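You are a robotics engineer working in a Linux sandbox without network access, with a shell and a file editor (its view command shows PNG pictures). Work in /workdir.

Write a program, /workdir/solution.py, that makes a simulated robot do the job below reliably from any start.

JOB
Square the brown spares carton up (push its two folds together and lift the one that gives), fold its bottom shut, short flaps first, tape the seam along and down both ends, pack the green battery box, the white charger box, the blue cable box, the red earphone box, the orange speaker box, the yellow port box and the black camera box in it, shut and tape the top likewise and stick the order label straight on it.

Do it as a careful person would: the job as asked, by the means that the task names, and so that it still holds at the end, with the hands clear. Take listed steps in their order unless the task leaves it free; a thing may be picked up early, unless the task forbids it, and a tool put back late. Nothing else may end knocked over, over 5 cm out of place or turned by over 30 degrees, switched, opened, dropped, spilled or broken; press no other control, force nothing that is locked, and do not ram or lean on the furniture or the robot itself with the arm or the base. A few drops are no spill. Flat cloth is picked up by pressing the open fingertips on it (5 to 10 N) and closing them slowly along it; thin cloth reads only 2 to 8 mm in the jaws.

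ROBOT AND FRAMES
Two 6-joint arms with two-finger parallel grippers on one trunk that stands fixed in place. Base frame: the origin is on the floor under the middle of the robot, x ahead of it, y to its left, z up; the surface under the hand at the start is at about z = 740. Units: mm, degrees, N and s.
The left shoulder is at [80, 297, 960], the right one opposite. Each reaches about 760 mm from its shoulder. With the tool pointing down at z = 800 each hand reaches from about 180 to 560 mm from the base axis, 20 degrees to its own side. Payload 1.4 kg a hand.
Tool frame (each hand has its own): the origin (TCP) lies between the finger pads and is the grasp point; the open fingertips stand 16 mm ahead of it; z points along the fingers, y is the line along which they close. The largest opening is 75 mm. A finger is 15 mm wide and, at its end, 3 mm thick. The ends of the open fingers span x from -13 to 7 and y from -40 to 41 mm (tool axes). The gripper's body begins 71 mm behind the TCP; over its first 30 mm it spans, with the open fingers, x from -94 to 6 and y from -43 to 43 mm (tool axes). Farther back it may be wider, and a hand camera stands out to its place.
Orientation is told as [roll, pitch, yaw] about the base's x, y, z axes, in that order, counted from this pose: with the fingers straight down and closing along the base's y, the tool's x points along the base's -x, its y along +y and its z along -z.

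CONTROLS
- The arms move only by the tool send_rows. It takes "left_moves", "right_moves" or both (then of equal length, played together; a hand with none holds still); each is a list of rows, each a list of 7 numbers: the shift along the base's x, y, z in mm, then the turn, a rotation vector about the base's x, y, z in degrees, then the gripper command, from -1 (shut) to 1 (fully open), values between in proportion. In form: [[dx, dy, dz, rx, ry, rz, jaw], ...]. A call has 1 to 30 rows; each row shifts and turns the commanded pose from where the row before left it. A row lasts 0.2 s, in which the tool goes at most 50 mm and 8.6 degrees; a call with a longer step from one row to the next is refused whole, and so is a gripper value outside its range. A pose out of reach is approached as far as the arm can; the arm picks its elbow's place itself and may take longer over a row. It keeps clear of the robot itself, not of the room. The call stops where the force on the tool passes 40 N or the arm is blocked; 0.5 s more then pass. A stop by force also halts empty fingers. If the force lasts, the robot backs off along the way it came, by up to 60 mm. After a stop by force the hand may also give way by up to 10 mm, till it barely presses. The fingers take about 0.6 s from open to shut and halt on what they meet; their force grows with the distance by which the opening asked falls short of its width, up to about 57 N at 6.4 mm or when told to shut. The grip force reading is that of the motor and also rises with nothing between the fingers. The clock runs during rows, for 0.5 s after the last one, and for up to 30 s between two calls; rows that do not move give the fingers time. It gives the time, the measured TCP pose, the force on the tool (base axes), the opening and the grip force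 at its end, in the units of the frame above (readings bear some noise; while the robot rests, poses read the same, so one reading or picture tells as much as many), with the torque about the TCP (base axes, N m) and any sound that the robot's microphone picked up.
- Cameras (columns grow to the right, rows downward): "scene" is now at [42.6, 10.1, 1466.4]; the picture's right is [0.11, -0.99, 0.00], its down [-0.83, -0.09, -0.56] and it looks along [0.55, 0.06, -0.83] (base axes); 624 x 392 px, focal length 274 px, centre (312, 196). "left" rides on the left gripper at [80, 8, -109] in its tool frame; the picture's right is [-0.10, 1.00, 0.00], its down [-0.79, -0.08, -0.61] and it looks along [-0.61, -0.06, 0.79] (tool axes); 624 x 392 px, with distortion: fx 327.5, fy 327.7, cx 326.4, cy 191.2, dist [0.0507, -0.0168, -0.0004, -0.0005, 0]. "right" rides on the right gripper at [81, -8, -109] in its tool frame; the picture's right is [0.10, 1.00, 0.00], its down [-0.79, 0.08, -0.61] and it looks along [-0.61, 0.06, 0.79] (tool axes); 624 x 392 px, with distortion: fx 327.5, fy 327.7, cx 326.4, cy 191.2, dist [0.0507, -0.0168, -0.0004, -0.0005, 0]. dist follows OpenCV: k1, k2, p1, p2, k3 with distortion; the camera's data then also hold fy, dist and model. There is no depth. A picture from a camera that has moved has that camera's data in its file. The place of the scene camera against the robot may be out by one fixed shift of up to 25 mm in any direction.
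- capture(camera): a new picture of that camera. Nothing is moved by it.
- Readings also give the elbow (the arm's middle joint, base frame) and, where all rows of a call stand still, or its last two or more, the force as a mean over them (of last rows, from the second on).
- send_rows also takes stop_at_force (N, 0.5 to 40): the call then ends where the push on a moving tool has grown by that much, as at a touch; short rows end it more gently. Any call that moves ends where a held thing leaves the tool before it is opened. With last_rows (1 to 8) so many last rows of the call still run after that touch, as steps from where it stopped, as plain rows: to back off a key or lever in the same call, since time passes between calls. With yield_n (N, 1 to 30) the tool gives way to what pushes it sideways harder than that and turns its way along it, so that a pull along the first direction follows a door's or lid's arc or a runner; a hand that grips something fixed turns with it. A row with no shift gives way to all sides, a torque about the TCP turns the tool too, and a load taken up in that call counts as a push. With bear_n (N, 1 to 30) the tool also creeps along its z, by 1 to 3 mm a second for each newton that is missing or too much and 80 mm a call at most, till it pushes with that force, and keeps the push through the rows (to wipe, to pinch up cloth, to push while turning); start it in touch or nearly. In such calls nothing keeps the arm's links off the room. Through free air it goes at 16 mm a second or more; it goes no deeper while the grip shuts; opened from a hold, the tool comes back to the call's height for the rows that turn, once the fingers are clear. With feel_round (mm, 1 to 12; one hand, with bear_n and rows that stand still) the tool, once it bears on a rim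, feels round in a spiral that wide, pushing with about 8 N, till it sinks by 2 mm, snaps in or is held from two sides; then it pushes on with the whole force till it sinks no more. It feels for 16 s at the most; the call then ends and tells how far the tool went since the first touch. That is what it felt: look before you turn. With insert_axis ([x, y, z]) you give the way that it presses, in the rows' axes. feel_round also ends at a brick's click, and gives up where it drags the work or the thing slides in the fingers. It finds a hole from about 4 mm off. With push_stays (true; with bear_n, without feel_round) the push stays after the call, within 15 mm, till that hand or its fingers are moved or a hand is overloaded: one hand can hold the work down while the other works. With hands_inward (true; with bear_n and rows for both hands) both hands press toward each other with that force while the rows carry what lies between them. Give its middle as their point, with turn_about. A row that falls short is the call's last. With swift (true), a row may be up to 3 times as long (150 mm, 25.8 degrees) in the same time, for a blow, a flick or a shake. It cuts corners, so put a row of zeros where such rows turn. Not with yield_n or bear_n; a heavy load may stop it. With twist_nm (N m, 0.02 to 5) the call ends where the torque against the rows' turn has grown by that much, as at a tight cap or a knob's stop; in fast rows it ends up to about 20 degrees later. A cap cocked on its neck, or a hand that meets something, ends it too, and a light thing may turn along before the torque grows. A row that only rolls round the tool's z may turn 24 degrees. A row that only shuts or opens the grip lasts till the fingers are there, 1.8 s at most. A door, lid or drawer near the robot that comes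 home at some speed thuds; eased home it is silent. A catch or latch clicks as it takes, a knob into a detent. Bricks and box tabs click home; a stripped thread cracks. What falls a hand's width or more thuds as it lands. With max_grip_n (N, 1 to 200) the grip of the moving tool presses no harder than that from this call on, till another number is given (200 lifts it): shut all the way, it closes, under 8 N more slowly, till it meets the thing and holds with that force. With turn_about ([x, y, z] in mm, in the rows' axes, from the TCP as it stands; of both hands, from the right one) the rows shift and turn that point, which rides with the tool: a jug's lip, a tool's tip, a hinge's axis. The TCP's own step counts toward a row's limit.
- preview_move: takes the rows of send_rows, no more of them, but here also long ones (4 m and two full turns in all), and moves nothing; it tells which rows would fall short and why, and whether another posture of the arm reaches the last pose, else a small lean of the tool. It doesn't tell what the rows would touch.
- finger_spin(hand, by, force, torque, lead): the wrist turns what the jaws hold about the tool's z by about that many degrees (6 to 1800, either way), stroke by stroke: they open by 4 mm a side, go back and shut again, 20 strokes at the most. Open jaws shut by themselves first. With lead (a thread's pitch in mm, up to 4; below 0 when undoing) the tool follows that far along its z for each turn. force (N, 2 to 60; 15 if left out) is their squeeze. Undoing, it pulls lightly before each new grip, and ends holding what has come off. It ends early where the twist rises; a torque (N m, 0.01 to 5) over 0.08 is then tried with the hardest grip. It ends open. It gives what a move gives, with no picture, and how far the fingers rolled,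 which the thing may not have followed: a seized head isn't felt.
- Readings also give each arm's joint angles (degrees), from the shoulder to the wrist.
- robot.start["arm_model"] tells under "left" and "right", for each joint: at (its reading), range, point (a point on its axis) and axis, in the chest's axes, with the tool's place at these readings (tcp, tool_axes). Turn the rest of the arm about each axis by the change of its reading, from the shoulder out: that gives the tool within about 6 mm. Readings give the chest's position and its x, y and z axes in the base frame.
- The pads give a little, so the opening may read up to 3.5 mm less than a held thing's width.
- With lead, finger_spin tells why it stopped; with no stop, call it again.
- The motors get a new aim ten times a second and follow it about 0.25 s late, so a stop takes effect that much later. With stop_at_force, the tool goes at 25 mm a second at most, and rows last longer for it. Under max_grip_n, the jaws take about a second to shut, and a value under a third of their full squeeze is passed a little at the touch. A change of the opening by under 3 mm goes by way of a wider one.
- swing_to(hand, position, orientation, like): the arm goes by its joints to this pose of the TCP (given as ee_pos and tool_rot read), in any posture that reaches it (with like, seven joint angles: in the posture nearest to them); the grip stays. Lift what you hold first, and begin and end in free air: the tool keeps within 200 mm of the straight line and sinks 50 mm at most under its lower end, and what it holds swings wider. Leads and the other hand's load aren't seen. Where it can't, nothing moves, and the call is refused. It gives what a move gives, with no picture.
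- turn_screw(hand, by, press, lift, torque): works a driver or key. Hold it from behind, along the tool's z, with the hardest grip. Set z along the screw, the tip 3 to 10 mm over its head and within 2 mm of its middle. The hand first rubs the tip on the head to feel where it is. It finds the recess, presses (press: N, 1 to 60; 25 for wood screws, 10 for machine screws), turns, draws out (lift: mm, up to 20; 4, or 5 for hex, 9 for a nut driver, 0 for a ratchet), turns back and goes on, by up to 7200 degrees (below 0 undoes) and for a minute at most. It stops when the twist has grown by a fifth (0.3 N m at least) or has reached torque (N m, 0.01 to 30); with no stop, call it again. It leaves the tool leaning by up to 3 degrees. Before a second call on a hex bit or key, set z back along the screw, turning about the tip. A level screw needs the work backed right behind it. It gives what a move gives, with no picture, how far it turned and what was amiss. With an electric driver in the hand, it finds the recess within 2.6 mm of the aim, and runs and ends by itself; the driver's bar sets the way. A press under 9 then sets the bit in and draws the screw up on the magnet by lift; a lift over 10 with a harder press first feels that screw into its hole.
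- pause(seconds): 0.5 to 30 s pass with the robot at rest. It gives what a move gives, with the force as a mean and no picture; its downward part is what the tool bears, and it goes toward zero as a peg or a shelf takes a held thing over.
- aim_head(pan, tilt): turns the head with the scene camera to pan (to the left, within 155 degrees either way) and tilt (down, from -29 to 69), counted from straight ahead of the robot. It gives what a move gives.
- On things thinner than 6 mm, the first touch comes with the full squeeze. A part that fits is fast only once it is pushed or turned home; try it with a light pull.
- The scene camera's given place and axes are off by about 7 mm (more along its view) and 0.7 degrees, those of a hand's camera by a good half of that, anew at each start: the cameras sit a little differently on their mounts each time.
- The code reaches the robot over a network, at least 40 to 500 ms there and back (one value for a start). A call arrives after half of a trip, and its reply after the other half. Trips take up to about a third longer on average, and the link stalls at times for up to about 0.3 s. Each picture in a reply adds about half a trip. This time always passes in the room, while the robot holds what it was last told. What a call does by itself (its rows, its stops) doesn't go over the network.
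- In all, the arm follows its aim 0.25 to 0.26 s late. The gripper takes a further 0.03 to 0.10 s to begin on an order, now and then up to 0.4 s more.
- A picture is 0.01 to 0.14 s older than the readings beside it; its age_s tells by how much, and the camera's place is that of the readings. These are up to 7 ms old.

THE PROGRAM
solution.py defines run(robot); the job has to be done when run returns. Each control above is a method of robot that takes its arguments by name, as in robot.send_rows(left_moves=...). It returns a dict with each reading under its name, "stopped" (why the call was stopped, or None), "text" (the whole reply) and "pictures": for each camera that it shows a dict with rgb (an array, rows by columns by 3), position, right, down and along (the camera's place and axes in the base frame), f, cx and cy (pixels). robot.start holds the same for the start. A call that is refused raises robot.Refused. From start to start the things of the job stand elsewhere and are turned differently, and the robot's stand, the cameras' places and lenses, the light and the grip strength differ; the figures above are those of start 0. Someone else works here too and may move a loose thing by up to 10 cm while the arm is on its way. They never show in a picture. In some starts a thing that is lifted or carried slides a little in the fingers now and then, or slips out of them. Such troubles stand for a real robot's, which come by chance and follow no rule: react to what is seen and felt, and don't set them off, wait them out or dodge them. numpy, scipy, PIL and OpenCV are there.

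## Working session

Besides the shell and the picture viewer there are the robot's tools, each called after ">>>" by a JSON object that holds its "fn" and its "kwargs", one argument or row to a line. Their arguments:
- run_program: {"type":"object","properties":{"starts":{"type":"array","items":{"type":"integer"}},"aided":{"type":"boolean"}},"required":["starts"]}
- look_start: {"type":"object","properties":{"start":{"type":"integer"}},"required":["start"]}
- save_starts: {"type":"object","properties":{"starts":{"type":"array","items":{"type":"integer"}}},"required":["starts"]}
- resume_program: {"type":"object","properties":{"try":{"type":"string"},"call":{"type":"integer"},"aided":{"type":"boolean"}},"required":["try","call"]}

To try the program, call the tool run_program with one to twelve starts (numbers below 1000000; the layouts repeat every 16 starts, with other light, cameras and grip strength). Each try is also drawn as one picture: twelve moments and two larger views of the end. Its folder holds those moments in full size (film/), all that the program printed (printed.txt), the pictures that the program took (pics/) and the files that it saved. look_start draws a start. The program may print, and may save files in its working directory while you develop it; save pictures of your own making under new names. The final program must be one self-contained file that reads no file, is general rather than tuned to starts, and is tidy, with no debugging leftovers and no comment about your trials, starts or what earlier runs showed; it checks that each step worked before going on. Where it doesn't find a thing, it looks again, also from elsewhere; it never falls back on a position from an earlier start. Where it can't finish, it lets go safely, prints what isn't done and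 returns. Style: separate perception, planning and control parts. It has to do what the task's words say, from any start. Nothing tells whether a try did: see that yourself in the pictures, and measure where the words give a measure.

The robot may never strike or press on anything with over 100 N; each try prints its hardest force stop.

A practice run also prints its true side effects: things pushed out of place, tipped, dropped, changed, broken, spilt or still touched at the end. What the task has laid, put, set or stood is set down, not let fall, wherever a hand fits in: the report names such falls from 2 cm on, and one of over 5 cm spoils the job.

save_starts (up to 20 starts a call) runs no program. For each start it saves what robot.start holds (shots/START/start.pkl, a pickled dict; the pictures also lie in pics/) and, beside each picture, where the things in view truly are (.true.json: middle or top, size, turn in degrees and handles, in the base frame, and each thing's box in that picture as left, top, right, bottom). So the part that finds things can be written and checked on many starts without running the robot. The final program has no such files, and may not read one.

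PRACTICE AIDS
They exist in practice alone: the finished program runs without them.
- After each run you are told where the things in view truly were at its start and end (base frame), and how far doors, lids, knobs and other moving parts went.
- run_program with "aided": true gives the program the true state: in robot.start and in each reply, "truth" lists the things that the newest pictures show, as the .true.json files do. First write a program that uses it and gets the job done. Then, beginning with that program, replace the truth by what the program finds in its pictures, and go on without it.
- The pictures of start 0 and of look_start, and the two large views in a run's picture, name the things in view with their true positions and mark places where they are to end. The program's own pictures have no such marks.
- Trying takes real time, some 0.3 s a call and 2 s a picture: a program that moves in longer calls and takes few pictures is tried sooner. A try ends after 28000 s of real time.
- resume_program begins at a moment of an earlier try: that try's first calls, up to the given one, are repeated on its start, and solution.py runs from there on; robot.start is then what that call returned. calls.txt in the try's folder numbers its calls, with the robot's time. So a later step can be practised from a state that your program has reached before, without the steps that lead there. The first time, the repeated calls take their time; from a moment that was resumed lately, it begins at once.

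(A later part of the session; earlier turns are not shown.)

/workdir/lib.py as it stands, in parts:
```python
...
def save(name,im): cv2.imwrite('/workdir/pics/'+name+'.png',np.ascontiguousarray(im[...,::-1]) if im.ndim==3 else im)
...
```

```bash
cd /workdir && cat p/i_job.py
```

```text
# ======================================================================================================
# The job
# ======================================================================================================

class Worker:
    """The robot's plain skills: getting about, looking, and taking things up and putting them down."""

    HEAD_AIMS = ((-5, 58), (15, 55), (-25, 55))
    BOX_GRIP, FULL_GRIP = 30, 200

    def __init__(self, robot):
        self.rig, self.world = Rig(robot), World()
        self.arms = self.rig.arms
        self.planner = Planner(self.world, self.arms)
        self.tints, self.scene_slip = {}, Pose()
        self.taken_from = {}

    # ---- getting about

    def travel(self, rest=0, **goals):
        """Bring hands to aims through free air: together if they can, or else in the order given."""
        balls = {hand: arm.balls(arm.wanted, arm.width) for hand, arm in self.arms.items()}
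        paths = {}
        for hand, goal in goals.items():
            arm = self.arms[hand]
            if max(arm.aim.pose.gap(goal.pose)) > 0.5 or arm.aim.jaw != goal.jaw:
                paths[hand] = self.planner.route(hand, arm.wanted, goal, max(arm.width, goal.jaw), balls[OTHER[hand]])
                balls[hand] = arm.balls(paths[hand][-1], goal.jaw)
        for group in [paths] if len(paths) == 2 and self.planner.apart(paths) else [{hand: paths[hand]} for hand in paths]:
            self.rig.follow(group, {hand: goal.jaw for hand, goal in goals.items()}, rest)

    def go_alone(self, hand, goal):
        """Bring one hand to a halt at an aim, with the other at rest."""
        self.travel(3, **{OTHER[hand]: resting(OTHER[hand]), hand: goal})

    def rest(self):
        self.travel(3, **{hand: resting(hand) for hand in HANDS})

    def withdraw(self):
        """Come to rest from wherever a step broke off."""
        hands = sorted(HANDS, key=lambda hand: len(self.arms[hand].load.blocks))
        for order in (hands, hands[::-1], hands):
            try:
                return self.draw_back(order)
            except Failed as trouble:
                print(f"While drawing back, {trouble}.")
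        raise Failed("the hands cannot be drawn back")

    def draw_back(self, hands):
        """Ease off, get clear, lay down what is held where it came from, and rest."""
        for hand, arm in self.arms.items():
            if arm.load.blocks and arm.width < 5:
                arm.load = Load()
            if not arm.load.blocks and arm.aim.jaw < arm.width - 1:
                self.rig.jaws(hand, min(arm.width + 12, OPEN))
        with contextlib.suppress(Failed):
            self.rig.move(**{hand: Aim(arm.pose, arm.aim.jaw) for hand, arm in self.arms.items()})
        for hand in hands:
            arm, other = self.arms[hand], self.arms[OTHER[hand]]
            self.rig.move(speed=80, **{hand: self.planner.retreat(hand, arm.wanted, arm.aim.jaw, other.balls(other.wanted, other.width))})
        for hand in sorted(hands, key=lambda hand: len(self.arms[hand].load.blocks)):
            if hand in self.rig.adrift:
                self.rig.anchor(hand)
            if self.arms[hand].load.blocks:
                self.put(hand, self.taken_from[hand])
            self.travel(3, **{hand: resting(hand)})
            self.rig.anchor(hand)

    # ---- looking

    def look(self, name):
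        picture = self.rig.picture(name)
        if name in self.arms:
            arm = self.arms[name]
            camera = HandShot(picture, name, arm.mount, arm.lead, arm.width)
            camera.pose = camera.place(arm.errors)
        else:
            camera = Camera(picture)
            camera.pose = camera.pose @ self.scene_slip
        camera.tint = self.tints.get(name, camera.tint)
        return camera.without([part for hand, arm in self.arms.items() if hand != name for part in arm.kin.parts(arm.angles, arm.width)], 7)

    def look_from_rest(self):
        self.rest()
        return [self.look(name) for name in ("scene", *HANDS)]

    def look_closely(self, hand, target, distance):
        self.go_alone(hand, self.planner.view(hand, target, distance))
        return self.look(hand)

    def look_round(self, hands=HANDS):
        """Pictures of the table, one by one as they are needed: by the head, and then from over each part of it."""
        self.rest()
        yield self.look("scene")
        for hand in hands:
            for x, y in ((-170, 330), (50, 330), (30, 60), (-200, 60)):
                yield self.look_closely(hand, self.world.table((x, y * SIDE[hand], 0)), 420)

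    def calibrate(self):
        """Find the flat carton and the table, and by them the errors of the arms and the cameras."""
        world = self.world
        self.rest()
        self.scene_slip = Pose()
        for pan, tilt in self.HEAD_AIMS:
            self.rig.aim_head(pan, tilt)
            scene = self.look("scene")
            scene.tint = self.tints["scene"] = table_tint(scene)
            ground = find_flat_carton(scene)
            if ground is not None:
                break
        else:
            raise Failed("the flat carton is not to be seen")
        scene.tint = self.tints["scene"] = tint_round(scene, ground)
        world.carton, world.table = Carton.lying(ground, Carton.FLAT), find_table(scene, ground)
        world.board = find_board(scene, world.table)
        shots = {hand: [] for hand in HANDS}
        for hand in HANDS:
            for view in self.planner.calibration_views(hand):
                self.go_alone(hand, view)
                shots[hand].append(self.look(hand))
            self.tints[hand] = card_tint(shots[hand], ground)
            for shot in shots[hand]:
                shot.tint = self.tints[hand]
        calibration = Calibration(scene, shots, ground, world.table)
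        trace("calibration", [len(s) for s in shots.values()], calibration.quality, calibration)
        if calibration.quality < 0.75:
            raise Failed("the pictures of the carton do not agree")
        ground, world.table, place, errors = calibration.unpack(calibration.x)
        world.carton, self.scene_slip = Carton.lying(ground, Carton.FLAT), calibration.first[2].inv() @ place
        for hand, arm in self.arms.items():
            arm.correct(errors[hand])

    def seek(self, what, find, hands=HANDS):
        """What find makes of the first picture round the table in which it finds anything."""
        for camera in self.look_round(hands):
            found = find(camera)
            if found:
                return found
        raise Failed(f"{what} is not to be seen")

    def seek_gun(self):
        near = self.world.table @ Pose((-100, -250, 0))
        self.world.gun = self.seek("the tape gun", lambda camera: find_gun(
            [camera.without(self.world.carton.parts())], near, 260, range(0, 360, 8)), HANDS[::-1])

    def seek_label(self):
        near, leaflet = self.world.table @ level(100, -300, Label.FEEDER_HIGH, -40), World.leaflet(self.world.board).corners
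        return self.seek("the label", lambda camera: find_label(camera.without([leaflet]), near, 160, range(-60, 61, 5)), ["right"])

    def seek_boxes(self, names):
        def find(camera):
            self.world.boxes.update(find_boxes(camera, self.world, [name for name in names if name not in self.world.boxes]))
            return all(name in self.world.boxes for name in names)
        try:
            self.seek("a box", find)
        finally:
            self.world.missed.clear()

    def box(self, name):
        """A box on the table, which is looked for if its place is not known."""
        if name not in self.world.boxes:
            self.seek_boxes([name])
        return self.world.boxes[name]

    def see_box(self, hand, expected, reach):
        """Note where a hand's camera shows a box that is expected before it.  Returns the box, or None."""
        score, box = find_near_box(self.look(hand), self.world, expected, reach)
        trace("box", (score, box))
        self.world.boxes[box.name] = box
        if score < 0.4:
            del self.world.boxes[box.name]
            self.world.missed.append(expected)
        return self.world.boxes.get(box.name)

    def see_carton(self, *guesses):
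        """Find the carton, which is much like one of the guesses.  Returns the pictures."""
        cameras, guesses = self.look_from_rest(), list(guesses or [self.world.carton])
        wider = [Carton(guess.pose.moved(0, 0, turn), corner, guess.flaps).on_table() for guess in guesses
                 for turn in (0, 45, -45, 90) for corner in (guess.corner, 50, 65, 118)[:4 if guess.flaps.max() < 60 else 1]]
        for first, tried, reach in ((0, guesses, 120), (0, wider, 200), (1, wider, 200), (2, wider, 200)):
            carton = find_carton(cameras[first:] + cameras[:first], tried, reach)
            if carton is not None:
                self.world.carton = carton
                return cameras
        raise Failed("the carton is not to be seen as it should be")

    def check_carton(self):
        """Make sure that the carton is still where it was last seen."""
        if has_moved(self.look("scene"), self.world.carton):
            raise Failed("the carton has moved")

    # ---- taking and putting

    def take(self, hand, way, widths, load, grip):
        """Go down a way, grip a thing of one of the widths at its end, and lift it."""
        self.rig.move(speed=70, rest=2, **{hand: way[:-1]})
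        trace("over", hand)
        self.arms[hand].trim()
        self.rig.move(speed=25, rest=1, **{hand: way[-1]})
        if self.arms[hand].miss[2] > 13 or np.abs(np.subtract(widths, self.rig.jaws(hand, 0.0, grip))).min() > 6:
            self.rig.jaws(hand, way[-1].jaw)
            raise Failed(f"the {hand} hand has missed its grasp")
        trace("took", hand, widths)
        self.arms[hand].load, self.taken_from[hand] = load, way
        self.rig.move(speed=90, **{hand: [way[-1].shifted(UP * 15).opened(0), way[0].opened(0)]})

    def put(self, hand, way, out=None):
        """Carry what is held to the start of a way, set it down at its end, and come out open, or back the same way."""
        arm, shut = self.arms[hand], [aim.opened(0) for aim in way]
        self.travel(**{hand: shut[0]})
        self.rig.move(speed=100, **{hand: shut[1:-1]})
        for aside in ((0, 0, 0), (0, 12, 0), (0, -12, 0), (-10, 0, 0), (10, 0, 0), (0, 0, 0)):
            if self.lower(hand, shut[-2].shifted(aside), shut[-1].shifted(aside)):
                break
        else:
            self.rig.move(speed=40, **{hand: arm.aim.shifted(UP * (arm.miss[2] - 4))})
        trace("put", aside, hand)
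        arm.load = Load()
        if arm.width < 10:
            raise Failed(f"the {hand} hand has lost what it held")
        self.rig.move(rest=3, **{hand: [arm.aim, arm.aim, arm.aim.opened(way[-1].jaw)]})
        out = out or way[-2::-1]
        self.rig.move(speed=40, **{hand: out[0].shifted(aside)})
        self.rig.move(speed=100, **{hand: out[1:]})

    def lower(self, hand, over, down):
        """Lower what is held.  Returns whether it gets down, and does not come to rest on something else."""
        arm = self.arms[hand]
        self.rig.move(speed=60, rest=2, **{hand: [over, down.shifted(UP * 8)]})
        trace("lowered", hand)
        if arm.miss[2] < 13:
            arm.trim()
        self.rig.move(speed=25, **{hand: down})
        return arm.miss[2] < 13

    def take_box(self, name, plan):
        """Take up a box as plan(box) tells.  Returns that plan, or None if there is none."""
        for _ in range(4):
            planned = self.box(name)
            chosen = plan(planned)
            if chosen is None:
                return None
            hand, grasp, *_ = chosen
            self.go_alone(hand, reaching(planned, grasp)[0])
            box = self.see_box(hand, planned, 30)
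            if box and max(box.pose.gap(planned.pose)) < 15:
                del self.world.boxes[name]
                self.take(hand, reaching(box, grasp), [box_width(box, grasp), *box.size], box_load(box, grasp), self.BOX_GRIP)
                return chosen
        raise Failed(f"the {name} box is never where it was seen")

    def take_gun(self, grasp):
        """Take up the gun with the right hand.  Lying flat, it shows well enough from over its handle for a last look."""
        gun = self.world.gun
        self.travel(3, right=reaching_gun(gun, grasp)[0])
        if not Gun.tilt(gun):
            gun = find_gun([self.look(name).without(self.world.carton.parts()) for name in ("scene", "right")], gun, 20, (-4, 0, 4))
        if gun is None or max(gun.gap(self.world.gun)) > 15:
            raise Failed("the gun has moved")
        self.world.gun = None
        self.take("right", reaching_gun(gun, grasp), [handle_width(grasp) - 2], gun_load(grasp), self.FULL_GRIP)

    def put_gun(self, grasp, place):
        self.put("right", reaching_gun(place, grasp))
        self.world.gun = place

    def lay_gun_flat(self):
        """Find the gun.  If it is tipped, roll it back on to its plate, a quarter turn at a time."""
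        for _ in range(5):
            self.seek_gun()
            if Gun.tilt(self.world.gun):
                cameras = [self.look_from_rest()[0], self.look_closely("right", self.world.gun.p, 380)]
                cameras = [camera.without(self.world.carton.parts()) for camera in cameras]
                self.world.gun = find_gun(cameras, self.world.gun, 60, range(-16, 17, 8)) or self.world.gun
            if not Gun.tilt(self.world.gun):
                return
            lean, then = Gun.ROLLED_BACK[Gun.tilt(self.world.gun)]
            grasp, frame = self.planner.gun_rolling()
            self.take_gun(grasp)
            self.put("right", *leaning_gun(frame, lean, grasp))
            self.world.gun = frame @ Gun.settled(then)
        raise Failed("the gun does not come to lie flat")


class Job(Worker):
    """The steps of the job.  Each one checks its outcome, and can be begun again if it fails."""

    TRIES = 6

    def __init__(self, robot):
        super().__init__(robot)
        self.work = self.gun_home = self.gun_parking = self.labelling = None
        self.push_height = 3.3

    def steps(self):
        def closing(end):
            return [(f"fold the short flaps of the {end}", self.fold_short),
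                    (f"turn the {end}'s seam to the gun", lambda: self.draw(self.work)), (f"shut and tape the {end}", self.tape)]
        return [("calibrate the arms and cameras", self.calibrate), ("find the things", self.survey), ("clear the place of work", self.clear),
                ("square the carton up", self.square), ("stand the carton bottom up", partial(self.stand, -1)), *closing("bottom"),
                ("stand the carton upright", partial(self.stand, 1)),
                ("draw the carton near", lambda: self.draw(self.planner.open_carton().lid)),
                *[(f"pack the {name} box", partial(self.pack, name)) for name in Planner.STOWAGE], *closing("top"),
< truncated lines 304-576 >
... fold in folds.items()}
        self.travel(2, **{hand: way[0] for hand, way in ways(SHORT_FOLD).items()})
        self.check_carton()
        self.rig.move(speed=65, **ways(SHORT_FOLD))
        trace("overbent", *HANDS)
        self.rig.pause(12)
        self.rig.move(speed=100, **ways(SHORT_RELEASE))
        standing, self.world.carton = self.world.carton, self.world.carton.folded(90, 90, 0, 0)
        self.see_carton(self.world.carton, standing)
        if self.world.carton.flaps[standing.upper][:2].min() < 60:
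            raise Failed("the short flaps do not stay down")

    def move_gun(self, place, suits=lambda gun: False):
        """Lay the gun in a place, unless it suits as it lies.  If no one grasp gets it there, it goes by way of its parking."""
        for slack in (8, 14, 20, 20, 20):
            self.lay_gun_flat()
            far, turn = self.world.gun.gap(place)
            if far < slack and turn < 8 or suits(self.world.gun):
                return
            carries = ((*self.planner.carry_grasp([self.world.gun, stop], turn=turn), stop)
                       for stop in (place, self.gun_parking) for turn in (0, 180))
            grasp, _, stop = best_of(carries, lambda carry: carry[1], -4.0)[0]
            self.take_gun(grasp)
            self.put_gun(grasp, stop)
        raise Failed("the gun does not come to lie in its place")

    def put_gun_back(self):
        if self.gun_home is not None:
            self.move_gun(self.gun_home)

    def fold_long(self, lid):
        """Fold both long flaps down, and leave the left hand holding them."""
        folds, begin = self.planner.long_folds(lid), np.clip(self.world.carton.flaps[self.world.carton.upper][2:].min() - 5, 0, 75)
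        self.travel(2, **{hand: fold(lid, 0, 0, 40) for hand, fold in folds.items()})
        self.check_carton()
        self.rig.move(speed=60, **{hand: [fold(lid, begin / 2, 0, 20), fold(lid, begin, 0, 8)] for hand, fold in folds.items()})
        self.push_flaps_down({hand: partial(fold, lid) for hand, fold in folds.items()}, begin)
        self.world.carton = self.world.carton.folded(90, 90, 90, 90)
        straddle = partial(straddling, folds["left"].args[-1], lid)
        self.rig.move(speed=40, rest=2, left=[straddle(*state) for state in STRADDLE])
        off = self.arms["right"].aim.pushing((0, 0, 0))
        self.rig.move(speed=80, right=[off, off.shifted(lid.R @ (0, -60, 40))])
        trace("held", "left")
        if np.linalg.norm(self.arms["left"].miss) > 22:
            raise Failed("the left hand does not hold the long flaps down")

    def push_flaps_down(self, folds, begin):
        """Turn two flaps from an angle on, with the force that each needs.  The fingers wait for a flap that lags, or they would slip on it."""
        angle, lag, extra = begin, 8.0, {"left": 0.0, "right": -1.0}
        for _ in range(18):
            angle = min(angle + np.interp(lag, (6, 13), (14, 1)), 90)
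            force = np.interp(angle - begin, (10, 24), (4.5, 7.5))
            self.rig.move(speed=50, **{hand: fold(angle, force + extra[hand], 4) for hand, fold in folds.items()})
            trace("long", angle, *HANDS)
            lag = max(-arm.miss @ unit(arm.aim.push) for arm in self.arms.values())
            if max(np.linalg.norm(arm.miss) for arm in self.arms.values()) > 26:
                raise Failed("the fingers have slipped on the long flaps")
            if angle == 90 and lag < 10:
                return
            for hand, arm in self.arms.items():
                extra[hand] = np.clip(extra[hand] + 0.9 * arm.lacking(unit(arm.aim.push)), 2 - force, 12 - force)
        raise Failed("the long flaps do not go down")

    def tape(self):
        if self.world.carton.flaps[self.world.carton.upper].min() > 80 and self.is_taped():
            return
        self.draw(self.work, slack=1.6 if self.planner.taping_ease(self.world.carton.lid) > -1 else 0.6)
        lid = self.world.carton.lid
        self.move_gun(self.gun_parking, lambda gun: max(gun.gap(self.gun_parking)) < 20 and self.planner.tape_grasp(lid, gun)[1] > 0)
        grasp, _ = self.planner.tape_grasp(lid, self.world.gun)
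        steady, _ = self.planner.steady(lid, grasp)
        trace("taping", self.planner.tape_grasp(lid, self.world.gun)[1], grasp.R[0, 2], self.planner.steady(lid, grasp)[1], steady.args[:2])
        self.fold_long(lid)
        self.take_gun(grasp)
        self.tape_far_end(grasp, lid)
        self.tape_seam(grasp, lid, steady)
        self.travel(left=resting("left"))
        self.put_gun(grasp, self.gun_parking)
        if not self.is_taped():
            raise Failed("the tape does not cover the seam and both ends")

    def is_taped(self):
        """Whether the tape shows along the seam and down both ends."""
        cameras, lid = self.see_carton(), self.world.carton.lid
        end = Carton.LONG / 2 + Carton.CARD
        self.go_alone("right", self.planner.view_from("right", lid((end, 0, -25)), 300, lid.R[:, 0], 53))
        lines = ((cameras, (-115, 0, 0), (115, 0, 0)), (cameras[:2], (-end, 0, -8), (-end, 0, -34)),
                 ([self.look("right")], (end, 0, -10), (end, 0, -34)))
        shares = [max(tape_share(camera, lid, *line) for camera in seen_by) for seen_by, *line in lines]
        trace("taped", shares)
        return min(shares) > 0.84

    def tape_far_end(self, grasp, lid):
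        """Stick the tape to the far wall, against the left hand's hold, and roll it up and over the edge."""
        hold, right, way = self.arms["left"].aim, self.arms["right"], partial(stroke, grasp, lid)

        def holding(*pushes):
            return [hold.pushing(hold.push + lid.R[:, 0] * push) for push in pushes]
        self.travel(right=way(TAPE_APPROACH)[0])
        self.rig.move(speed=60, right=way(TAPE_APPROACH))
        trace("stroke", lid, "near")
        self.rig.listen()
        self.rig.move(speed=35, rest=2, right=way(TAPE_STICK), left=holding(0, 1, 2, 3))
        trace("stroke", lid, "stuck")
        at_wall = right.point
        self.rig.move(speed=35, right=way(TAPE_UP[:1]))
        heard = self.rig.listen()
        if "rip" not in heard + self.roll(35, right=way(TAPE_UP[1:]), left=holding(3, 2, 1, 0)):
            raise Failed("the tape has not taken on the carton")
        trace("stroke", lid, "up")
        self.tape_over_edge(way, lambda: (at_wall - right.point) @ lid.R[:, 0])
        trace("stroke", lid, "over")
        for back in ((), TAPE_BACK):
            if "rip" in self.roll(35, right=way([*back, *TAPE_ON])) and np.linalg.norm(right.miss) < 40:
                return
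            trace("stroke", lid, "dry")
        raise Failed("the tape has not taken on the flaps")

    def tape_over_edge(self, way, beyond_wall):
        """Bring the roller over the far edge in small steps, and press it down by degrees once it is on the flaps.

        Pressed down too soon, it rolls back off their ends; but the tape tears if it is drawn far without pressure.
        """
        along, push = 124.0, 0.0
        for _ in range(16):
            self.roll(35, right=way([(along, 11 if push else 14 + 0.24 * (124 - along), 22, 0, -push)]))
            trace("edge", along, push, beyond_wall(), "right")
            if beyond_wall() < 24:
                along, push = max(along - 5, 75), push if beyond_wall() > 17 else 0.0
            elif push < 6:
                along, push = along - 2, push + 2
            else:
                return
        raise Failed("the gun does not get over the carton's edge")

    def tape_seam(self, grasp, lid, steady):
        """With the flaps held by the tape, take the left hand aside, and roll along the seam and on over the near end."""
        hold = self.arms["left"].aim
        aside = [hold.pushing(-UP * 3), hold.shifted(lid.R @ (-5, 0, 12)), hold.shifted(lid.R @ (-20, 80, 20)),
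                 steady().shifted(lid.R @ (-40, 40, 25)), steady().shifted(UP * 12)]
        trace("stroke", lid, "on")
        self.rig.move(speed=100, left=aside)
        self.rig.move(speed=40, left=[steady(2), steady(6), steady(10)])
        self.roll(60, right=stroke(grasp, self.as_felt(lid), TAPE_ALONG))
        trace("stroke", lid, "along")
        self.tape_near_end(grasp, self.as_felt(lid), steady)
        self.rig.move(speed=80, left=[steady(), *aside[:2:-1]])

    def as_felt(self, lid):
        """A lid at the height at which the gun's roller rests on it."""
        return lid.shifted(UP * np.clip(lid.inv()(self.arms["right"].point)[2] - Gun.ROLLER_RADIUS, -8, 3))

    def tape_near_end(self, grasp, lid, steady):
        """Feel for the lid's near edge with the roller, roll down the wall against the left hand's hold, and cut."""
        self.roll(30, right=stroke(grasp, lid, TAPE_OUT), left=steady(14))
        for _ in range(3):
            trace("stroke", lid, "out")
            if self.arms["right"].miss[2] < 8:
                break
            lid = lid @ Pose((-6, 0, -2))
            self.roll(30, right=stroke(grasp, lid, TAPE_OUT[-1:]))
        self.rig.move(speed=32, right=stroke(grasp, lid, TAPE_IN), left=[steady(14, -push) for push in (1, 2, 3)])
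        trace("stroke", lid, "down")
        for aim in stroke(grasp, lid, TAPE_CUT):
            if "snap" in self.rig.listen():
                break
            self.rig.move(turn=15, right=aim)
        self.rig.move(speed=50, right=stroke(grasp, lid, TAPE_LEAVE), left=steady(14))

    def roll(self, speed, **ways):
        """A move during which the tape has to stay whole.  Returns what is heard."""
        self.rig.move(speed=speed, **ways)
        heard = self.rig.listen()
        if "snap" in heard:
            raise Failed("the tape has torn")
        return heard

    # ---- packing and labelling

    def pack(self, name):
        """Put a box into the carton.  It is in once the jaws have held it all the way to its place there."""
        if name not in self.world.boxes and self.has_fallen_in(name):
            return
        for _ in range(6):
            chosen = self.take_box(name, self.planner.packing)
            if chosen or not (self.shift(self.box(name), [], self.planner) or self.unblock(self.box(name))):
                break
        if chosen is None:
            raise Failed(f"the {name} box cannot be taken as it lies")
        hand, _, place, way = chosen
        self.check_carton()
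        self.put(hand, way)
        self.world.packed[name] = place.at(self.world.carton.lid.inv() @ place.pose)
        trace("stowed", self.world.packed[name].pose.p, place)

    def has_fallen_in(self, name):
        """Look for a box that is lost, in the carton and on the table.  Returns whether it is in the carton."""
        lid = self.world.carton.lid
        expected = Box(name, lid.shifted(-UP * 80))
        self.go_alone("left", self.planner.view_from("left", expected.pose.p, 370, UP, 0))
        score, box = find_packed(self.look("left"), lid, expected, self.world.packed.values())
        trace("packed", (score, box), lid.inv()(box.pose.p))
        if score < 0.65:
            try:
                self.seek_boxes([name])
                return False
            except Failed:
                if score < 0.2:
                    raise
        self.world.packed[name] = box.at(lid.inv() @ box.pose)
        return True

    def unblock(self, box):
        """Move one of the boxes that lie in front of or beside a box.  Returns whether there was any way to."""
        zones = [self.planner.lane(box), Block(box.pose, box.size + 70)]
        others = [other for other in self.world.boxes.values() if other is not box and Solids(zones).clearance(other.balls) < 0]
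        return any(self.shift(other, zones, self.planner) for other in sorted(others, key=lambda other: other.pose.p[0]))

    def label(self):
        self.move_gun(self.gun_parking, lambda gun: self.planner.label_moves()[1] > 3)
        if self.labelling is None or self.stuck_label() is None:
            self.bring_label()
        spot, _, dab = self.labelling
        self.press_label(partial(dab, self.world.carton.lid @ spot))
        stuck = self.stuck_label()
        if stuck is None or abs(wrap(stuck.yaw - self.world.carton.lid.yaw, 180)) > 8:
            raise Failed("the label does not lie straight on the carton")

    def stuck_label(self):
        """Where the label lies on the carton, or None."""
        cameras, place = self.see_carton(), self.world.carton.lid @ self.labelling[0]
        return next(filter(None, (find_label(camera, place, 40, range(-30, 31, 3)) for camera in cameras)), None)

    def bring_label(self):
        world, carton = self.world, self.world.carton
        seen = find_label(self.look_closely("right", world.feeder.p, 300), world.feeder, 110, range(-30, 31, 3))
        world.feeder = seen or self.seek_label()
        self.labelling, rating = self.planner.label_moves()
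        spot, hold, dab = self.labelling
        trace("label", spot.p, hold.args, dab.args, rating)
        if rating < -3:
            raise Failed("the label cannot be brought to the carton")
        self.take_label(partial(hold, world.feeder))
        scene = self.look("scene")
        if has_moved(scene, carton):
            world.carton = find_carton([scene], [carton], 120) or carton
        self.lay_label(partial(hold, world.carton.lid @ spot), partial(dab, world.carton.lid @ spot))

    def take_label(self, hold):
        approach, lift = ([hold(*state) for state in states] for states in (LABEL_APPROACH, LABEL_LIFT))
        self.travel(right=approach[0])
        self.rig.move(speed=80, right=approach[:2])
        self.rig.move(speed=30, rest=2, right=approach[2])
        self.arms["right"].trim()
        self.rig.move(speed=30, rest=1, right=approach[2:])
        trace("round label", "right")
        self.rig.move(rest=3, right=lift[:1])
        self.rig.move(speed=80, right=lift)

    def lay_label(self, hold, dab):
        """Lay the label's far end on the carton, pin it there with the left hand, and let the near end go."""
        laying, leaving = ([hold(*state) for state in states] for states in (LABEL_LAY, LABEL_LEAVE))
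        self.travel(2, right=laying[0], left=dab(45, 60, 60))
        trace("label held", "right")
        self.rig.move(speed=40, right=laying)
        self.rig.move(speed=50, rest=2, left=[dab(42, 0, 22), dab(42, 0, 1), dab(42, 0, 0, 5)])
        self.rig.move(speed=40, rest=3, right=[leaving[0].opened(0), leaving[0]])
        self.rig.move(speed=30, right=leaving)
        self.travel(right=resting("right"))

    def press_label(self, dab):
        last = (42, 0)
        if self.arms["left"].aim.pose.gap(dab(*last).pose)[0] > 5:
            self.go_alone("left", dab(*last, 25))
        for spot in LABEL_DABS:
            self.rig.move(speed=70, rest=1, left=[dab(*last), dab(*last, 12), dab(*spot, 12), dab(*spot), dab(*spot, 0, 5)])
            last = spot
        self.rig.move(speed=70, left=[dab(*last), dab(*last, 60)])


def run(robot):
    Job(robot).run()
```

View /workdir/runs/090_start279/film.png

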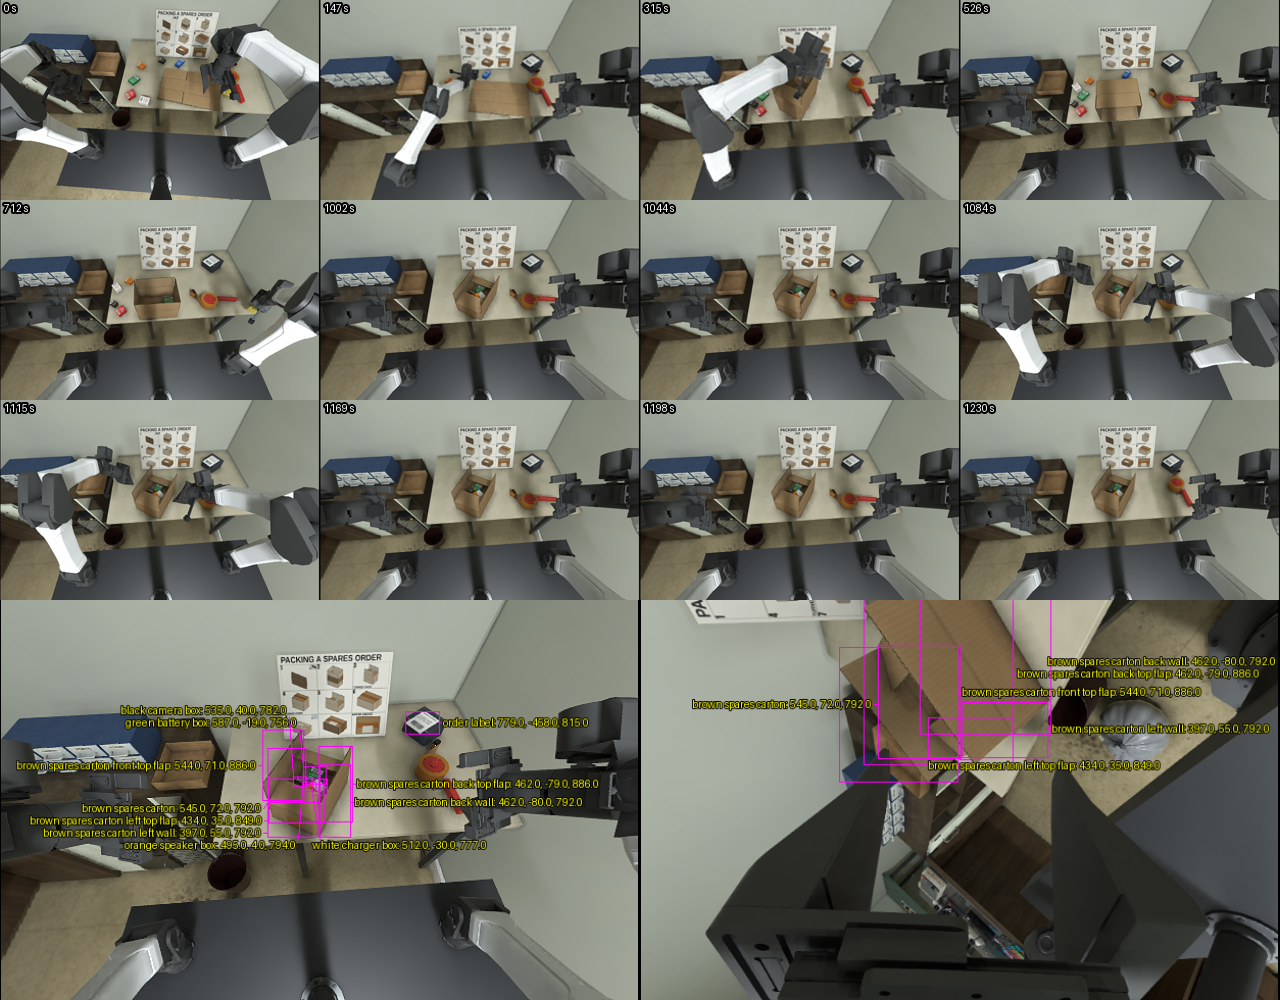

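```bash
cd /workdir && sed -n 304,345p p/i_job.py; echo ......; sed -n 560,590p p/i_job.py; grep -n "STOWAGE" -A12 p/g_plan.py | head -40; grep -n "def packing" -A62 p/g_plan.py
```

```text
                ("stick the label on", self.label), ("put the tape gun back", self.put_gun_back)]

    def run(self):
        """Take the steps in their order.  If one cannot be done, all that is still done is to put the gun back."""
        undone = []
        for index, (name, step) in enumerate(self.steps()):
            if trace("step", self, index, name): continue
            if undone and step != self.put_gun_back:
                undone.append(name)
                continue
            try:
                self.attempt(step)
            except Exception as trouble:
                print(f"Stopped at step {index + 1}, as {trouble}.")
                undone.append(name)
        print(f"Not done: {'; '.join(undone)}." if undone else "The order is packed, taped and labelled.")

    def attempt(self, step):
        """Try a step until it works.  Whatever goes wrong, the hands let go safely and come to rest."""
        for done in range(self.TRIES):
            try:
                if done and self.work is not None:
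                    self.take_stock()
                return step()
            except Exception as trouble:
                trace("failed", trouble)
                print(f"Drawing back, as {trouble}.")
                self.withdraw()
                if done + 1 == self.TRIES:
                    raise

    def take_stock(self):
        """See where the carton and the gun have got to.  Long flaps that are not taped spring up."""
        carton = self.world.carton
        sprung = [carton.folded(90, 90, angle, angle) for angle in (25, 52) if carton.stands and carton.flaps[carton.upper][0] > 60]
        self.see_carton(carton, *sprung)
        self.seek_gun()

    # ---- getting ready

    def survey(self):
        self.rest()
......
        self.rig.move(rest=3, grip=self.FULL_GRIP, **at(0, 0))
        caught = min(self.arms[hand].width for hand in ways) > 0.7
        if caught:
            self.rig.move(speed=60, turn=20, rest=1, **ways)
        trace("flap", *ways)
        self.rig.move(rest=3, **at(-1 if caught else 0, 50))
        self.rig.move(**at(-1 if caught else 0, 50, 50))

    # ---- shutting and taping an end

    def fold_short(self):
        """Fold the short flaps in, well past shut, and hold them there so that they come to rest shut."""
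        lid = self.world.carton.lid
        folds = self.planner.short_folds(lid)

        def ways(states):
            return {hand: [fold(lid, *state) for state in states] for hand, fold in folds.items()}
        self.travel(2, **{hand: way[0] for hand, way in ways(SHORT_FOLD).items()})
        self.check_carton()
        self.rig.move(speed=65, **ways(SHORT_FOLD))
        trace("overbent", *HANDS)
        self.rig.pause(12)
        self.rig.move(speed=100, **ways(SHORT_RELEASE))
        standing, self.world.carton = self.world.carton, self.world.carton.folded(90, 90, 0, 0)
        self.see_carton(self.world.carton, standing)
        if self.world.carton.flaps[standing.upper][:2].min() < 60:
            raise Failed("the short flaps do not stay down")

    def move_gun(self, place, suits=lambda gun: False):
        """Lay the gun in a place, unless it suits as it lies.  If no one grasp gets it there, it goes by way of its parking."""
        for slack in (8, 14, 20, 20, 20):
39:    STOWAGE = {"green": (END, 30), "blue": (END, -31), "yellow": (END, 30), "red": (0, 34), "white": (0, -28), "black": (0, 34), "orange": (0, -28)}
40-    ROUTE_ROOM = 25.0
41-
42-    def __init__(self, world, arms):
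43-        self.world, self.arms = world, arms
44-
45-    # ---- rating
46-
47-    def judge(self, touched=(), ignored=(), extra=()):
48-        """A function that tells how much room (mm) or joint travel (degrees), whichever is less, aims leave a hand.
49-
50-        The fingers may touch the table and the things named in touched.
51-        """
--
402:        meant = np.multiply(self.STOWAGE[name], (SIDE[hand], 1))
403-        rated = []
404-        for spot in itertools.product((self.END * SIDE[hand], *range(-24, 25, 4)), (meant[1], *range(-45, 46, 15))):
405-            box, room = self.stowed(name, spot)
406-            rated.append((min(room, 13) - np.linalg.norm(spot - meant) / 10, box))
407-        best = max(rating for rating, _ in rated)
408-        return [box.at(self.world.carton.lid @ box.pose) for rating, box in sorted(rated, key=lambda pair: -pair[0])[:2] if rating > best - 1]
409-
410-    def stowed(self, name, spot):
411-        """A box at a spot in the lid's frame, on the bottom or on another box.
412-
413-        Also tells how many mm it has to spare: beside it, under the short flaps as they are bent in, and before it would tip.
414-        """
--
446:        world, order = copy.copy(self.world), list(self.STOWAGE)
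447-        world.carton, world.gun = self.open_carton(), gun
448-        world.boxes = {other: box for other, box in world.boxes.items() if other in order[order.index(name):]}
449-        return Planner(world, self.arms)
450-
451-    def grasps(self, box):
452-        """The hands and grasps that can take a box as it lies, the surest first."""
453-        ease = self.judge(ignored=[box.name])
454-        hands = [hand for hand in HANDS if box.pose.p[1] * SIDE[hand] > -120]
455-        for skews, pitch in itertools.product(((0,), (-14, 14), (-27, 27), (-38, 38)), (0, 15, 28, 38, 47, -15)):
456-            for skew, turn, hand in itertools.product(skews, (0, 180, 90, 270), hands):
457-                grasp = box_grasp(box, turn + skew, pitch)
427:    def packing(self, box):
428-        """The hand, the grasp, the place in the upright carton and the way there for a box; None if it cannot be taken as it lies."""
429-        carton = self.world.carton
430-        ease = self.judge(ignored=["carton", box.name], extra=Carton(carton.pose).panels()[:8])
431-        hand = self.nearer(box.pose.p)
432-
433-        def choices():
434-            for stowed in self.stowing(box.name, hand):
435-                pitches = (35, 30, 40) if abs(carton.lid.inv()(stowed.pose.p)[0]) > 50 else (0, 6, -6)
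436-                for pitch, turn in itertools.product(pitches, (0, 180)):
437-                    grasp, place = box_grasp(box, turn, pitch), stowed.at(stowed.pose.moved(0, 0, turn + 90 - 90 * SIDE[hand]))
438-                    if ease(hand, reaching(box, grasp)) > 3:
439-                        for last, first in itertools.product((0, 6, 12), (12, 22, 32)):
440-                            yield hand, grasp, place, lowering(first, last, place, grasp, carton.lid)
441-        plan, rating = best_of(choices(), lambda plan: ease(hand, plan[3]), 3.5)
442-        return plan if rating > -3 else None
443-
444-    def foreseen(self, name, gun):
445-        """A planner for the time when the named box is to be packed."""
446-        world, order = copy.copy(self.world), list(self.STOWAGE)
447-        world.carton, world.gun = self.open_carton(), gun
448-        world.boxes = {other: box for other, box in world.boxes.items() if other in order[order.index(name):]}
449-        return Planner(world, self.arms)
450-
451-    def grasps(self, box):
452-        """The hands and grasps that can take a box as it lies, the surest first."""
453-        ease = self.judge(ignored=[box.name])
454-        hands = [hand for hand in HANDS if box.pose.p[1] * SIDE[hand] > -120]
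455-        for skews, pitch in itertools.product(((0,), (-14, 14), (-27, 27), (-38, 38)), (0, 15, 28, 38, 47, -15)):
456-            for skew, turn, hand in itertools.product(skews, (0, 180, 90, 270), hands):
457-                grasp = box_grasp(box, turn + skew, pitch)
458-                if box_width(box, grasp) < OPEN - 9 and ease(hand, reaching(box, grasp)) > 3:
459-                    yield hand, grasp
460-
461-    def within_reach(self, box):
462-        """Whether a box can be taken, if need be after it has been drawn nearer."""
463-        if any(self.grasps(box)):
464-            return True
465-        slide = self.slide(box)
466-        return slide is not None and any(self.grasps(slide[-1]))
467-
468-    def lane(self, box):
469-        """The room in front of a box through which it is reached, or drawn nearer."""
470-        return span(level(*box.pose.p, self.heading(self.nearer(box.pose.p + (0, 50, 0)), box.pose.p)), (-170, 30), (-55, 55), (-50, 50))
471-
472-    def restaging(self, box, zones, later):
473-        """The hand, the grasp, a place outside the zones and the way there, for a box that the planner later has to pack; or None."""
474-        ease = self.judge(ignored=[box.name])
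475-        by_pitch = itertools.groupby(self.grasps(box), lambda found: round(found[1].R[2, 2], 2))
476-        grasps = [found for _, alike in itertools.islice(by_pitch, 4) for found in itertools.islice(alike, 3)]
477-        lanes = [self.lane(other) for other in self.world.boxes.values()
478-                 if other.name != box.name and min(np.linalg.norm(other.pose.p - arm.kin.base) for arm in self.arms.values()) > 600]
479-        for suits, spared in ((later.packing, lanes), (later.packing, []), (lambda place: zones and any(later.grasps(place)), [])):
480-            for hand, grasp in grasps:
481-                for place in itertools.islice(self.free_places(box, hand, grasp, zones + spared), 300):
482-                    way = reaching(place, grasp, 16)
483-                    if ease(hand, way) > 4 and suits(place):
484-                        return hand, grasp, place, way
485-        return None
486-
487-    def free_places(self, box, hand, grasp, zones):
488-        """A box at places on the table that leave room round it, the handiest first."""
489-        x, y = World.TABLE_SIZE[:2] / 2 - 30
```

```bash
cd /workdir && awk 'NR>=325 && NR<=345' runs/090_start279/calls.txt | cut -c1-220; ls runs/090_start279/pics | tr '\n' ' ' | sed 's/[0-9]*_[a-z]*\.json //g' | cut -c1-3000; grep -n "SHORT_FOLD\|SHORT_RELEASE" -A3 p/f_moves.py | head -30; grep -n "class Box" -A25 p/c_things.py
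```

```text
325 734.7 s send_rows
326 734.9 s capture
327 737.2 s send_rows
328 739.4 s send_rows
329 741.9 s send_rows
330 743.7 s send_rows
331 743.9 s capture
332 748.0 s send_rows
333 751.0 s send_rows
334 752.9 s send_rows
335 754.0 s send_rows
336 756.2 s send_rows
337 757.9 s send_rows
338 760.9 s send_rows
339 767.5 s send_rows
340 767.8 s capture
341 770.1 s send_rows
342 772.2 s send_rows
343 774.6 s send_rows
344 776.3 s send_rows
345 779.3 s send_rows
000_left.png 000_right.png 000_scene.png 004_scene.png 007_left.png 009_left.png 012_left.png 014_left.png 018_left.png 021_left.png 024_right.png 026_right.png 029_right.png 031_right.png 035_right.png 038_right.png 041_scene.png 042_scene.png 043_scene.png 044_scene.png 048_left.png 064_left.png 067_right.png 083_right.png 085_left.png 092_left.png 094_left.png 110_left.png 112_scene.png 128_scene.png 129_left.png 130_right.png 133_scene.png 141_scene.png 142_left.png 143_right.png 145_scene.png 151_scene.png 152_left.png 153_right.png 162_scene.png 163_left.png 164_right.png 165_scene.png 167_scene.png 168_right.png 182_scene.png 184_scene.png 196_scene.png 197_right.png 239_scene.png 240_left.png 241_right.png 243_right.png 245_scene.png 252_scene.png 253_left.png 254_right.png 256_scene.png 263_scene.png 264_left.png 265_right.png 267_scene.png 274_scene.png 275_left.png 276_right.png 284_scene.png 285_left.png 286_right.png 288_left.png 293_scene.png 302_right.png 308_right.png 311_right.png 316_right.png 318_right.png 332_right.png 334_right.png 339_scene.png 348_right.png 353_scene.png 362_left.png 367_scene.png 376_left.png 390_left.png 392_left.png 397_scene.png 418_left.png 423_scene.png 432_left.png 434_left.png 448_left.png 450_left.png 455_scene.png 475_scene.png 480_scene.png 481_left.png 482_right.png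 490_scene.png 491_left.png 492_right.png 493_scene.png 495_scene.png 517_scene.png 518_left.png 519_right.png 520_scene.png 521_scene.png 523_scene.png 534_scene.png 535_left.png 536_right.png 537_scene.png 538_scene.png 540_scene.png 551_scene.png 552_left.png 553_right.png 554_scene.png 555_scene.png 557_scene.png 568_scene.png 569_left.png 570_right.png 571_scene.png 572_scene.png 574_scene.png 585_scene.png 586_left.png 587_right.png 588_scene.png 589_scene.png 591_scene.png 602_scene.png 604_scene.png 605_right.png 618_scene.png 
93:SHORT_FOLD = ((0, 0, 50), (0, 0, 25), (20, 2, 16), (40, 3, 11), (65, 3, 8), (90, 3, 6), (110, 3, 8), (130, 3, 10), (147, 3, 11))
94:SHORT_RELEASE = ((120, 1, 9), (90, 0, 8), (60, 0, 30), (35, 0, 50))
95-
96-
97-def folding_long(hand, lean, pitch, lid, angle, *state):
99:class Box(Block):
100-    """One of the boxes to be packed, with x along its long side."""
101-
102-    SIZES = {"green": (72, 54, 18), "white": (62, 46, 34), "blue": (76, 40, 24), "red": (58, 52, 28),
103-             "orange": (56, 44, 26), "yellow": (52, 42, 20), "black": (48, 38, 22)}
104-
105-    def __init__(self, name, pose, size=None):
106-        super().__init__(pose, self.SIZES[name] if size is None else size)
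107-        self.name = name
108-
109-    def at(self, pose):
110-        return Box(self.name, pose, self.size)
111-
112-    @property
113-    def top(self):
114-        return self.pose.p + UP * self.size[2] / 2
115-
116-
117-class Gun:
118-    """The tape gun.  Lying on its plate, its x runs from the handle to the roller and its z is up.
119-
120-    Out of a slip it may come to rest tipped about its x: on the rim of its roll, on its roller, or with the plate on top.
121-    """
122-
123-    # For each of these tilts: the one at which it is let go to roll it back, and the one that it then comes to rest at.
124-    ROLLED_BACK = {-90: (-28, 0), 90: (28, 0), 180: (-96, -90)}
```

```bash
cd /workdir && sed -n 396,426p p/g_plan.py; grep -n "def lowering" -A22 p/f_moves.py; grep -n "def find_packed" -A28 p/e_find.py; python3 - <<'E'
from PIL import Image, ImageDraw
d='runs/090_start279/pics/'
names=['353_scene','367_scene','397_scene','423_scene','455_scene','475_scene','480_scene','490_scene']
o=Image.new('RGB',(4*400,2*360))
for i,n in enumerate(names):
    im=Image.open(d+n+'.png').convert('RGB').crop((255,140,365,240)).resize((400,360),Image.LANCZOS)
    ImageDraw.Draw(im).text((3,3),n,fill=(255,255,0))
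    o.paste(im,(400*(i%4),360*(i//4)))
o.save('pics/o.png')
E
```

```text
        """The room that the fingers need beside the flat carton, and the carton on its way to the place of work."""
        sweep = [Block(ground.toward(level(*work.p), share), (285, 260, 200)) for share in (0.3, 0.6)]
        return sweep + [span(ground, (-45, 35), (-340, 165), (0, 100))]

    def stowing(self, name, hand):
        """The best places for a box in the upright carton.  Each hand reaches the end that is away from its own side."""
        meant = np.multiply(self.STOWAGE[name], (SIDE[hand], 1))
        rated = []
        for spot in itertools.product((self.END * SIDE[hand], *range(-24, 25, 4)), (meant[1], *range(-45, 46, 15))):
            box, room = self.stowed(name, spot)
            rated.append((min(room, 13) - np.linalg.norm(spot - meant) / 10, box))
        best = max(rating for rating, _ in rated)
        return [box.at(self.world.carton.lid @ box.pose) for rating, box in sorted(rated, key=lambda pair: -pair[0])[:2] if rating > best - 1]

    def stowed(self, name, spot):
        """A box at a spot in the lid's frame, on the bottom or on another box.

        Also tells how many mm it has to spare: beside it, under the short flaps as they are bent in, and before it would tip.
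        """
        half, packed = np.divide(Box.SIZES[name], 2), list(self.world.packed.values())
        gaps = [(np.abs(spot - box.pose.p[:2]) - half[:2] - np.ptp(box.corners, axis=0)[:2] / 2).max() for box in packed]
        under = max((box for box, gap in zip(packed, gaps) if gap < 0), key=lambda box: box.top[2], default=None)
        bottom = under.top[2] if under else Carton.CARD * (1 + (abs(spot[0]) > 30)) - 2 * Carton.LID
        to_wall = vec(Carton.LONG, Carton.WIDE) / 2 - np.abs(spot) - half[:2]
        below_hinge = -1.5 * Carton.CARD - bottom - 2 * half[2]
        rooms = [gap for box, gap in zip(packed, gaps) if box.top[2] > bottom + 3]
        rooms += [to_wall[1] - 12, max(below_hinge - 54, math.hypot(to_wall[0], below_hinge) - Carton.FLAP + 4), below_hinge - 18]
        if under:
            rooms.append((under.size / 2 - np.abs(under.pose.inv()((*spot, 0))))[:2].min() - 8)
        return Box(name, Pose((*spot, bottom + half[2]))), min(rooms)

195:def lowering(first, last, box, grasp, lid):
196-    """The way of a held box into the open carton: down the middle, and then over to its place.
197-
198-    The hand leans toward the robot, by the first angle over the flaps and by the last one at the place.
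199-    """
200-    along, across, high = lid.inv()(box.pose.p)
201-    over = Carton.FLAP + 20 + box.size[2] / 2 - high
202-    way = []
203-    for inward, up, lean in ((1, over, first), (1, 0.6 * over, 0.65 * first), (0.7, 50, max(last, 0.3 * first)), (0, 36, last), (0, 0, last)):
204-        shift = lid.R @ (-0.14 * along * inward, (0.5 * lean - 0.8 * across) * inward, up + box.size[1] / 2 * sin(lean))
205-        way.append(Aim(Pose(box.pose.p + shift, from_rotvec(lid.R[:, 0] * lean) @ box.pose.R) @ grasp, box_width(box, grasp) + 8))
206-    return way
207-
208-
209-def sliding(R, point, force=0.0, high=0.0):
210-    """The lower fingertip on top of a thing, to draw it over the table."""
211-    return touch(point + UP * (2.5 + high), R, -UP * force, 6, -np.sign(R[2, 1]))
212-
213-
214-def slide_points(box, place):
215-    """Where a fingertip begins and ends as it draws a box to a place: behind the middle, or the box would tip over."""
216-    ahead, limit = box.pose.R.T @ unit(place.top - box.top), np.abs(box.size / 2 - 11)
217-    behind = box.pose.R @ np.clip(-0.5 * box.size[2] * ahead, -limit, limit)
184:def find_packed(camera, lid, box, others):
185-    """A box that lies anywhere on its level in the open carton, whose walls tint the light.  Returns a score and the box in its place."""
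186-    inside = span(lid, (-Carton.LONG / 2, Carton.LONG / 2), (-Carton.WIDE / 2, Carton.WIDE / 2), (-Carton.HIGH, -40))
187-    camera.free *= camera.silhouette([inside.corners])
188-    camera.tint = np.median(camera.raw_colour[camera.free > 0], axis=0) - CARD_COLOUR
189-    return find_box(camera.without([lid(other.corners) for other in others]), box, 200)
190-
191-
192-def tape_share(camera, lid, start, end):
193-    """How much of a line in the lid's frame shows tape, which is redder than the card beside it, or else glossy."""
194-    points = np.linspace(start, end, 40) + np.outer((-52, -44, -6, 0, 6, 44, 52), (0, 1, 0))[:, None]
195-    colours = sample(camera.colour, camera.project(lid(points)))
196-    red, blue, bright = (colours[2:5].mean(0) - colours[[0, 1, 5, 6]].mean(0)).T
197-    return (red + 0.3 * np.abs(blue) + 0.15 * np.maximum(bright, 0) > 0.045).mean()
198-
199-
200-def fingertip_pixels(cameras, expected):
201-    """Where the fingertips show in a hand's pictures: the tops of what stays dark in all of them."""
202-    bright = np.sort([camera.raw_colour[..., 2] for camera in cameras], axis=0)[-2:].mean(0)
203-    tips = []
204-    for u, v in expected.round().astype(int):
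205-        patch = np.exp(cv2.resize(bright[v - 30:v + 40, u - 35:u + 35], None, fx=4, fy=4, interpolation=cv2.INTER_CUBIC))
206-        dark = patch < (np.percentile(patch, 2) + np.median(patch[:60])) / 2
207-        _, labels, stats, _ = cv2.connectedComponentsWithStats(dark.astype(np.uint8))
208-        finger = 1 + stats[1:, cv2.CC_STAT_AREA].argmax()
209-        top = stats[finger, cv2.CC_STAT_TOP]
210-        middle = np.nonzero(labels[top:top + 12] == finger)[1].mean() + 0.5
211-        tips.append((u - 35.5 + middle / 4, v - 30.5 + top / 4))
212-    return np.array(tips)
```

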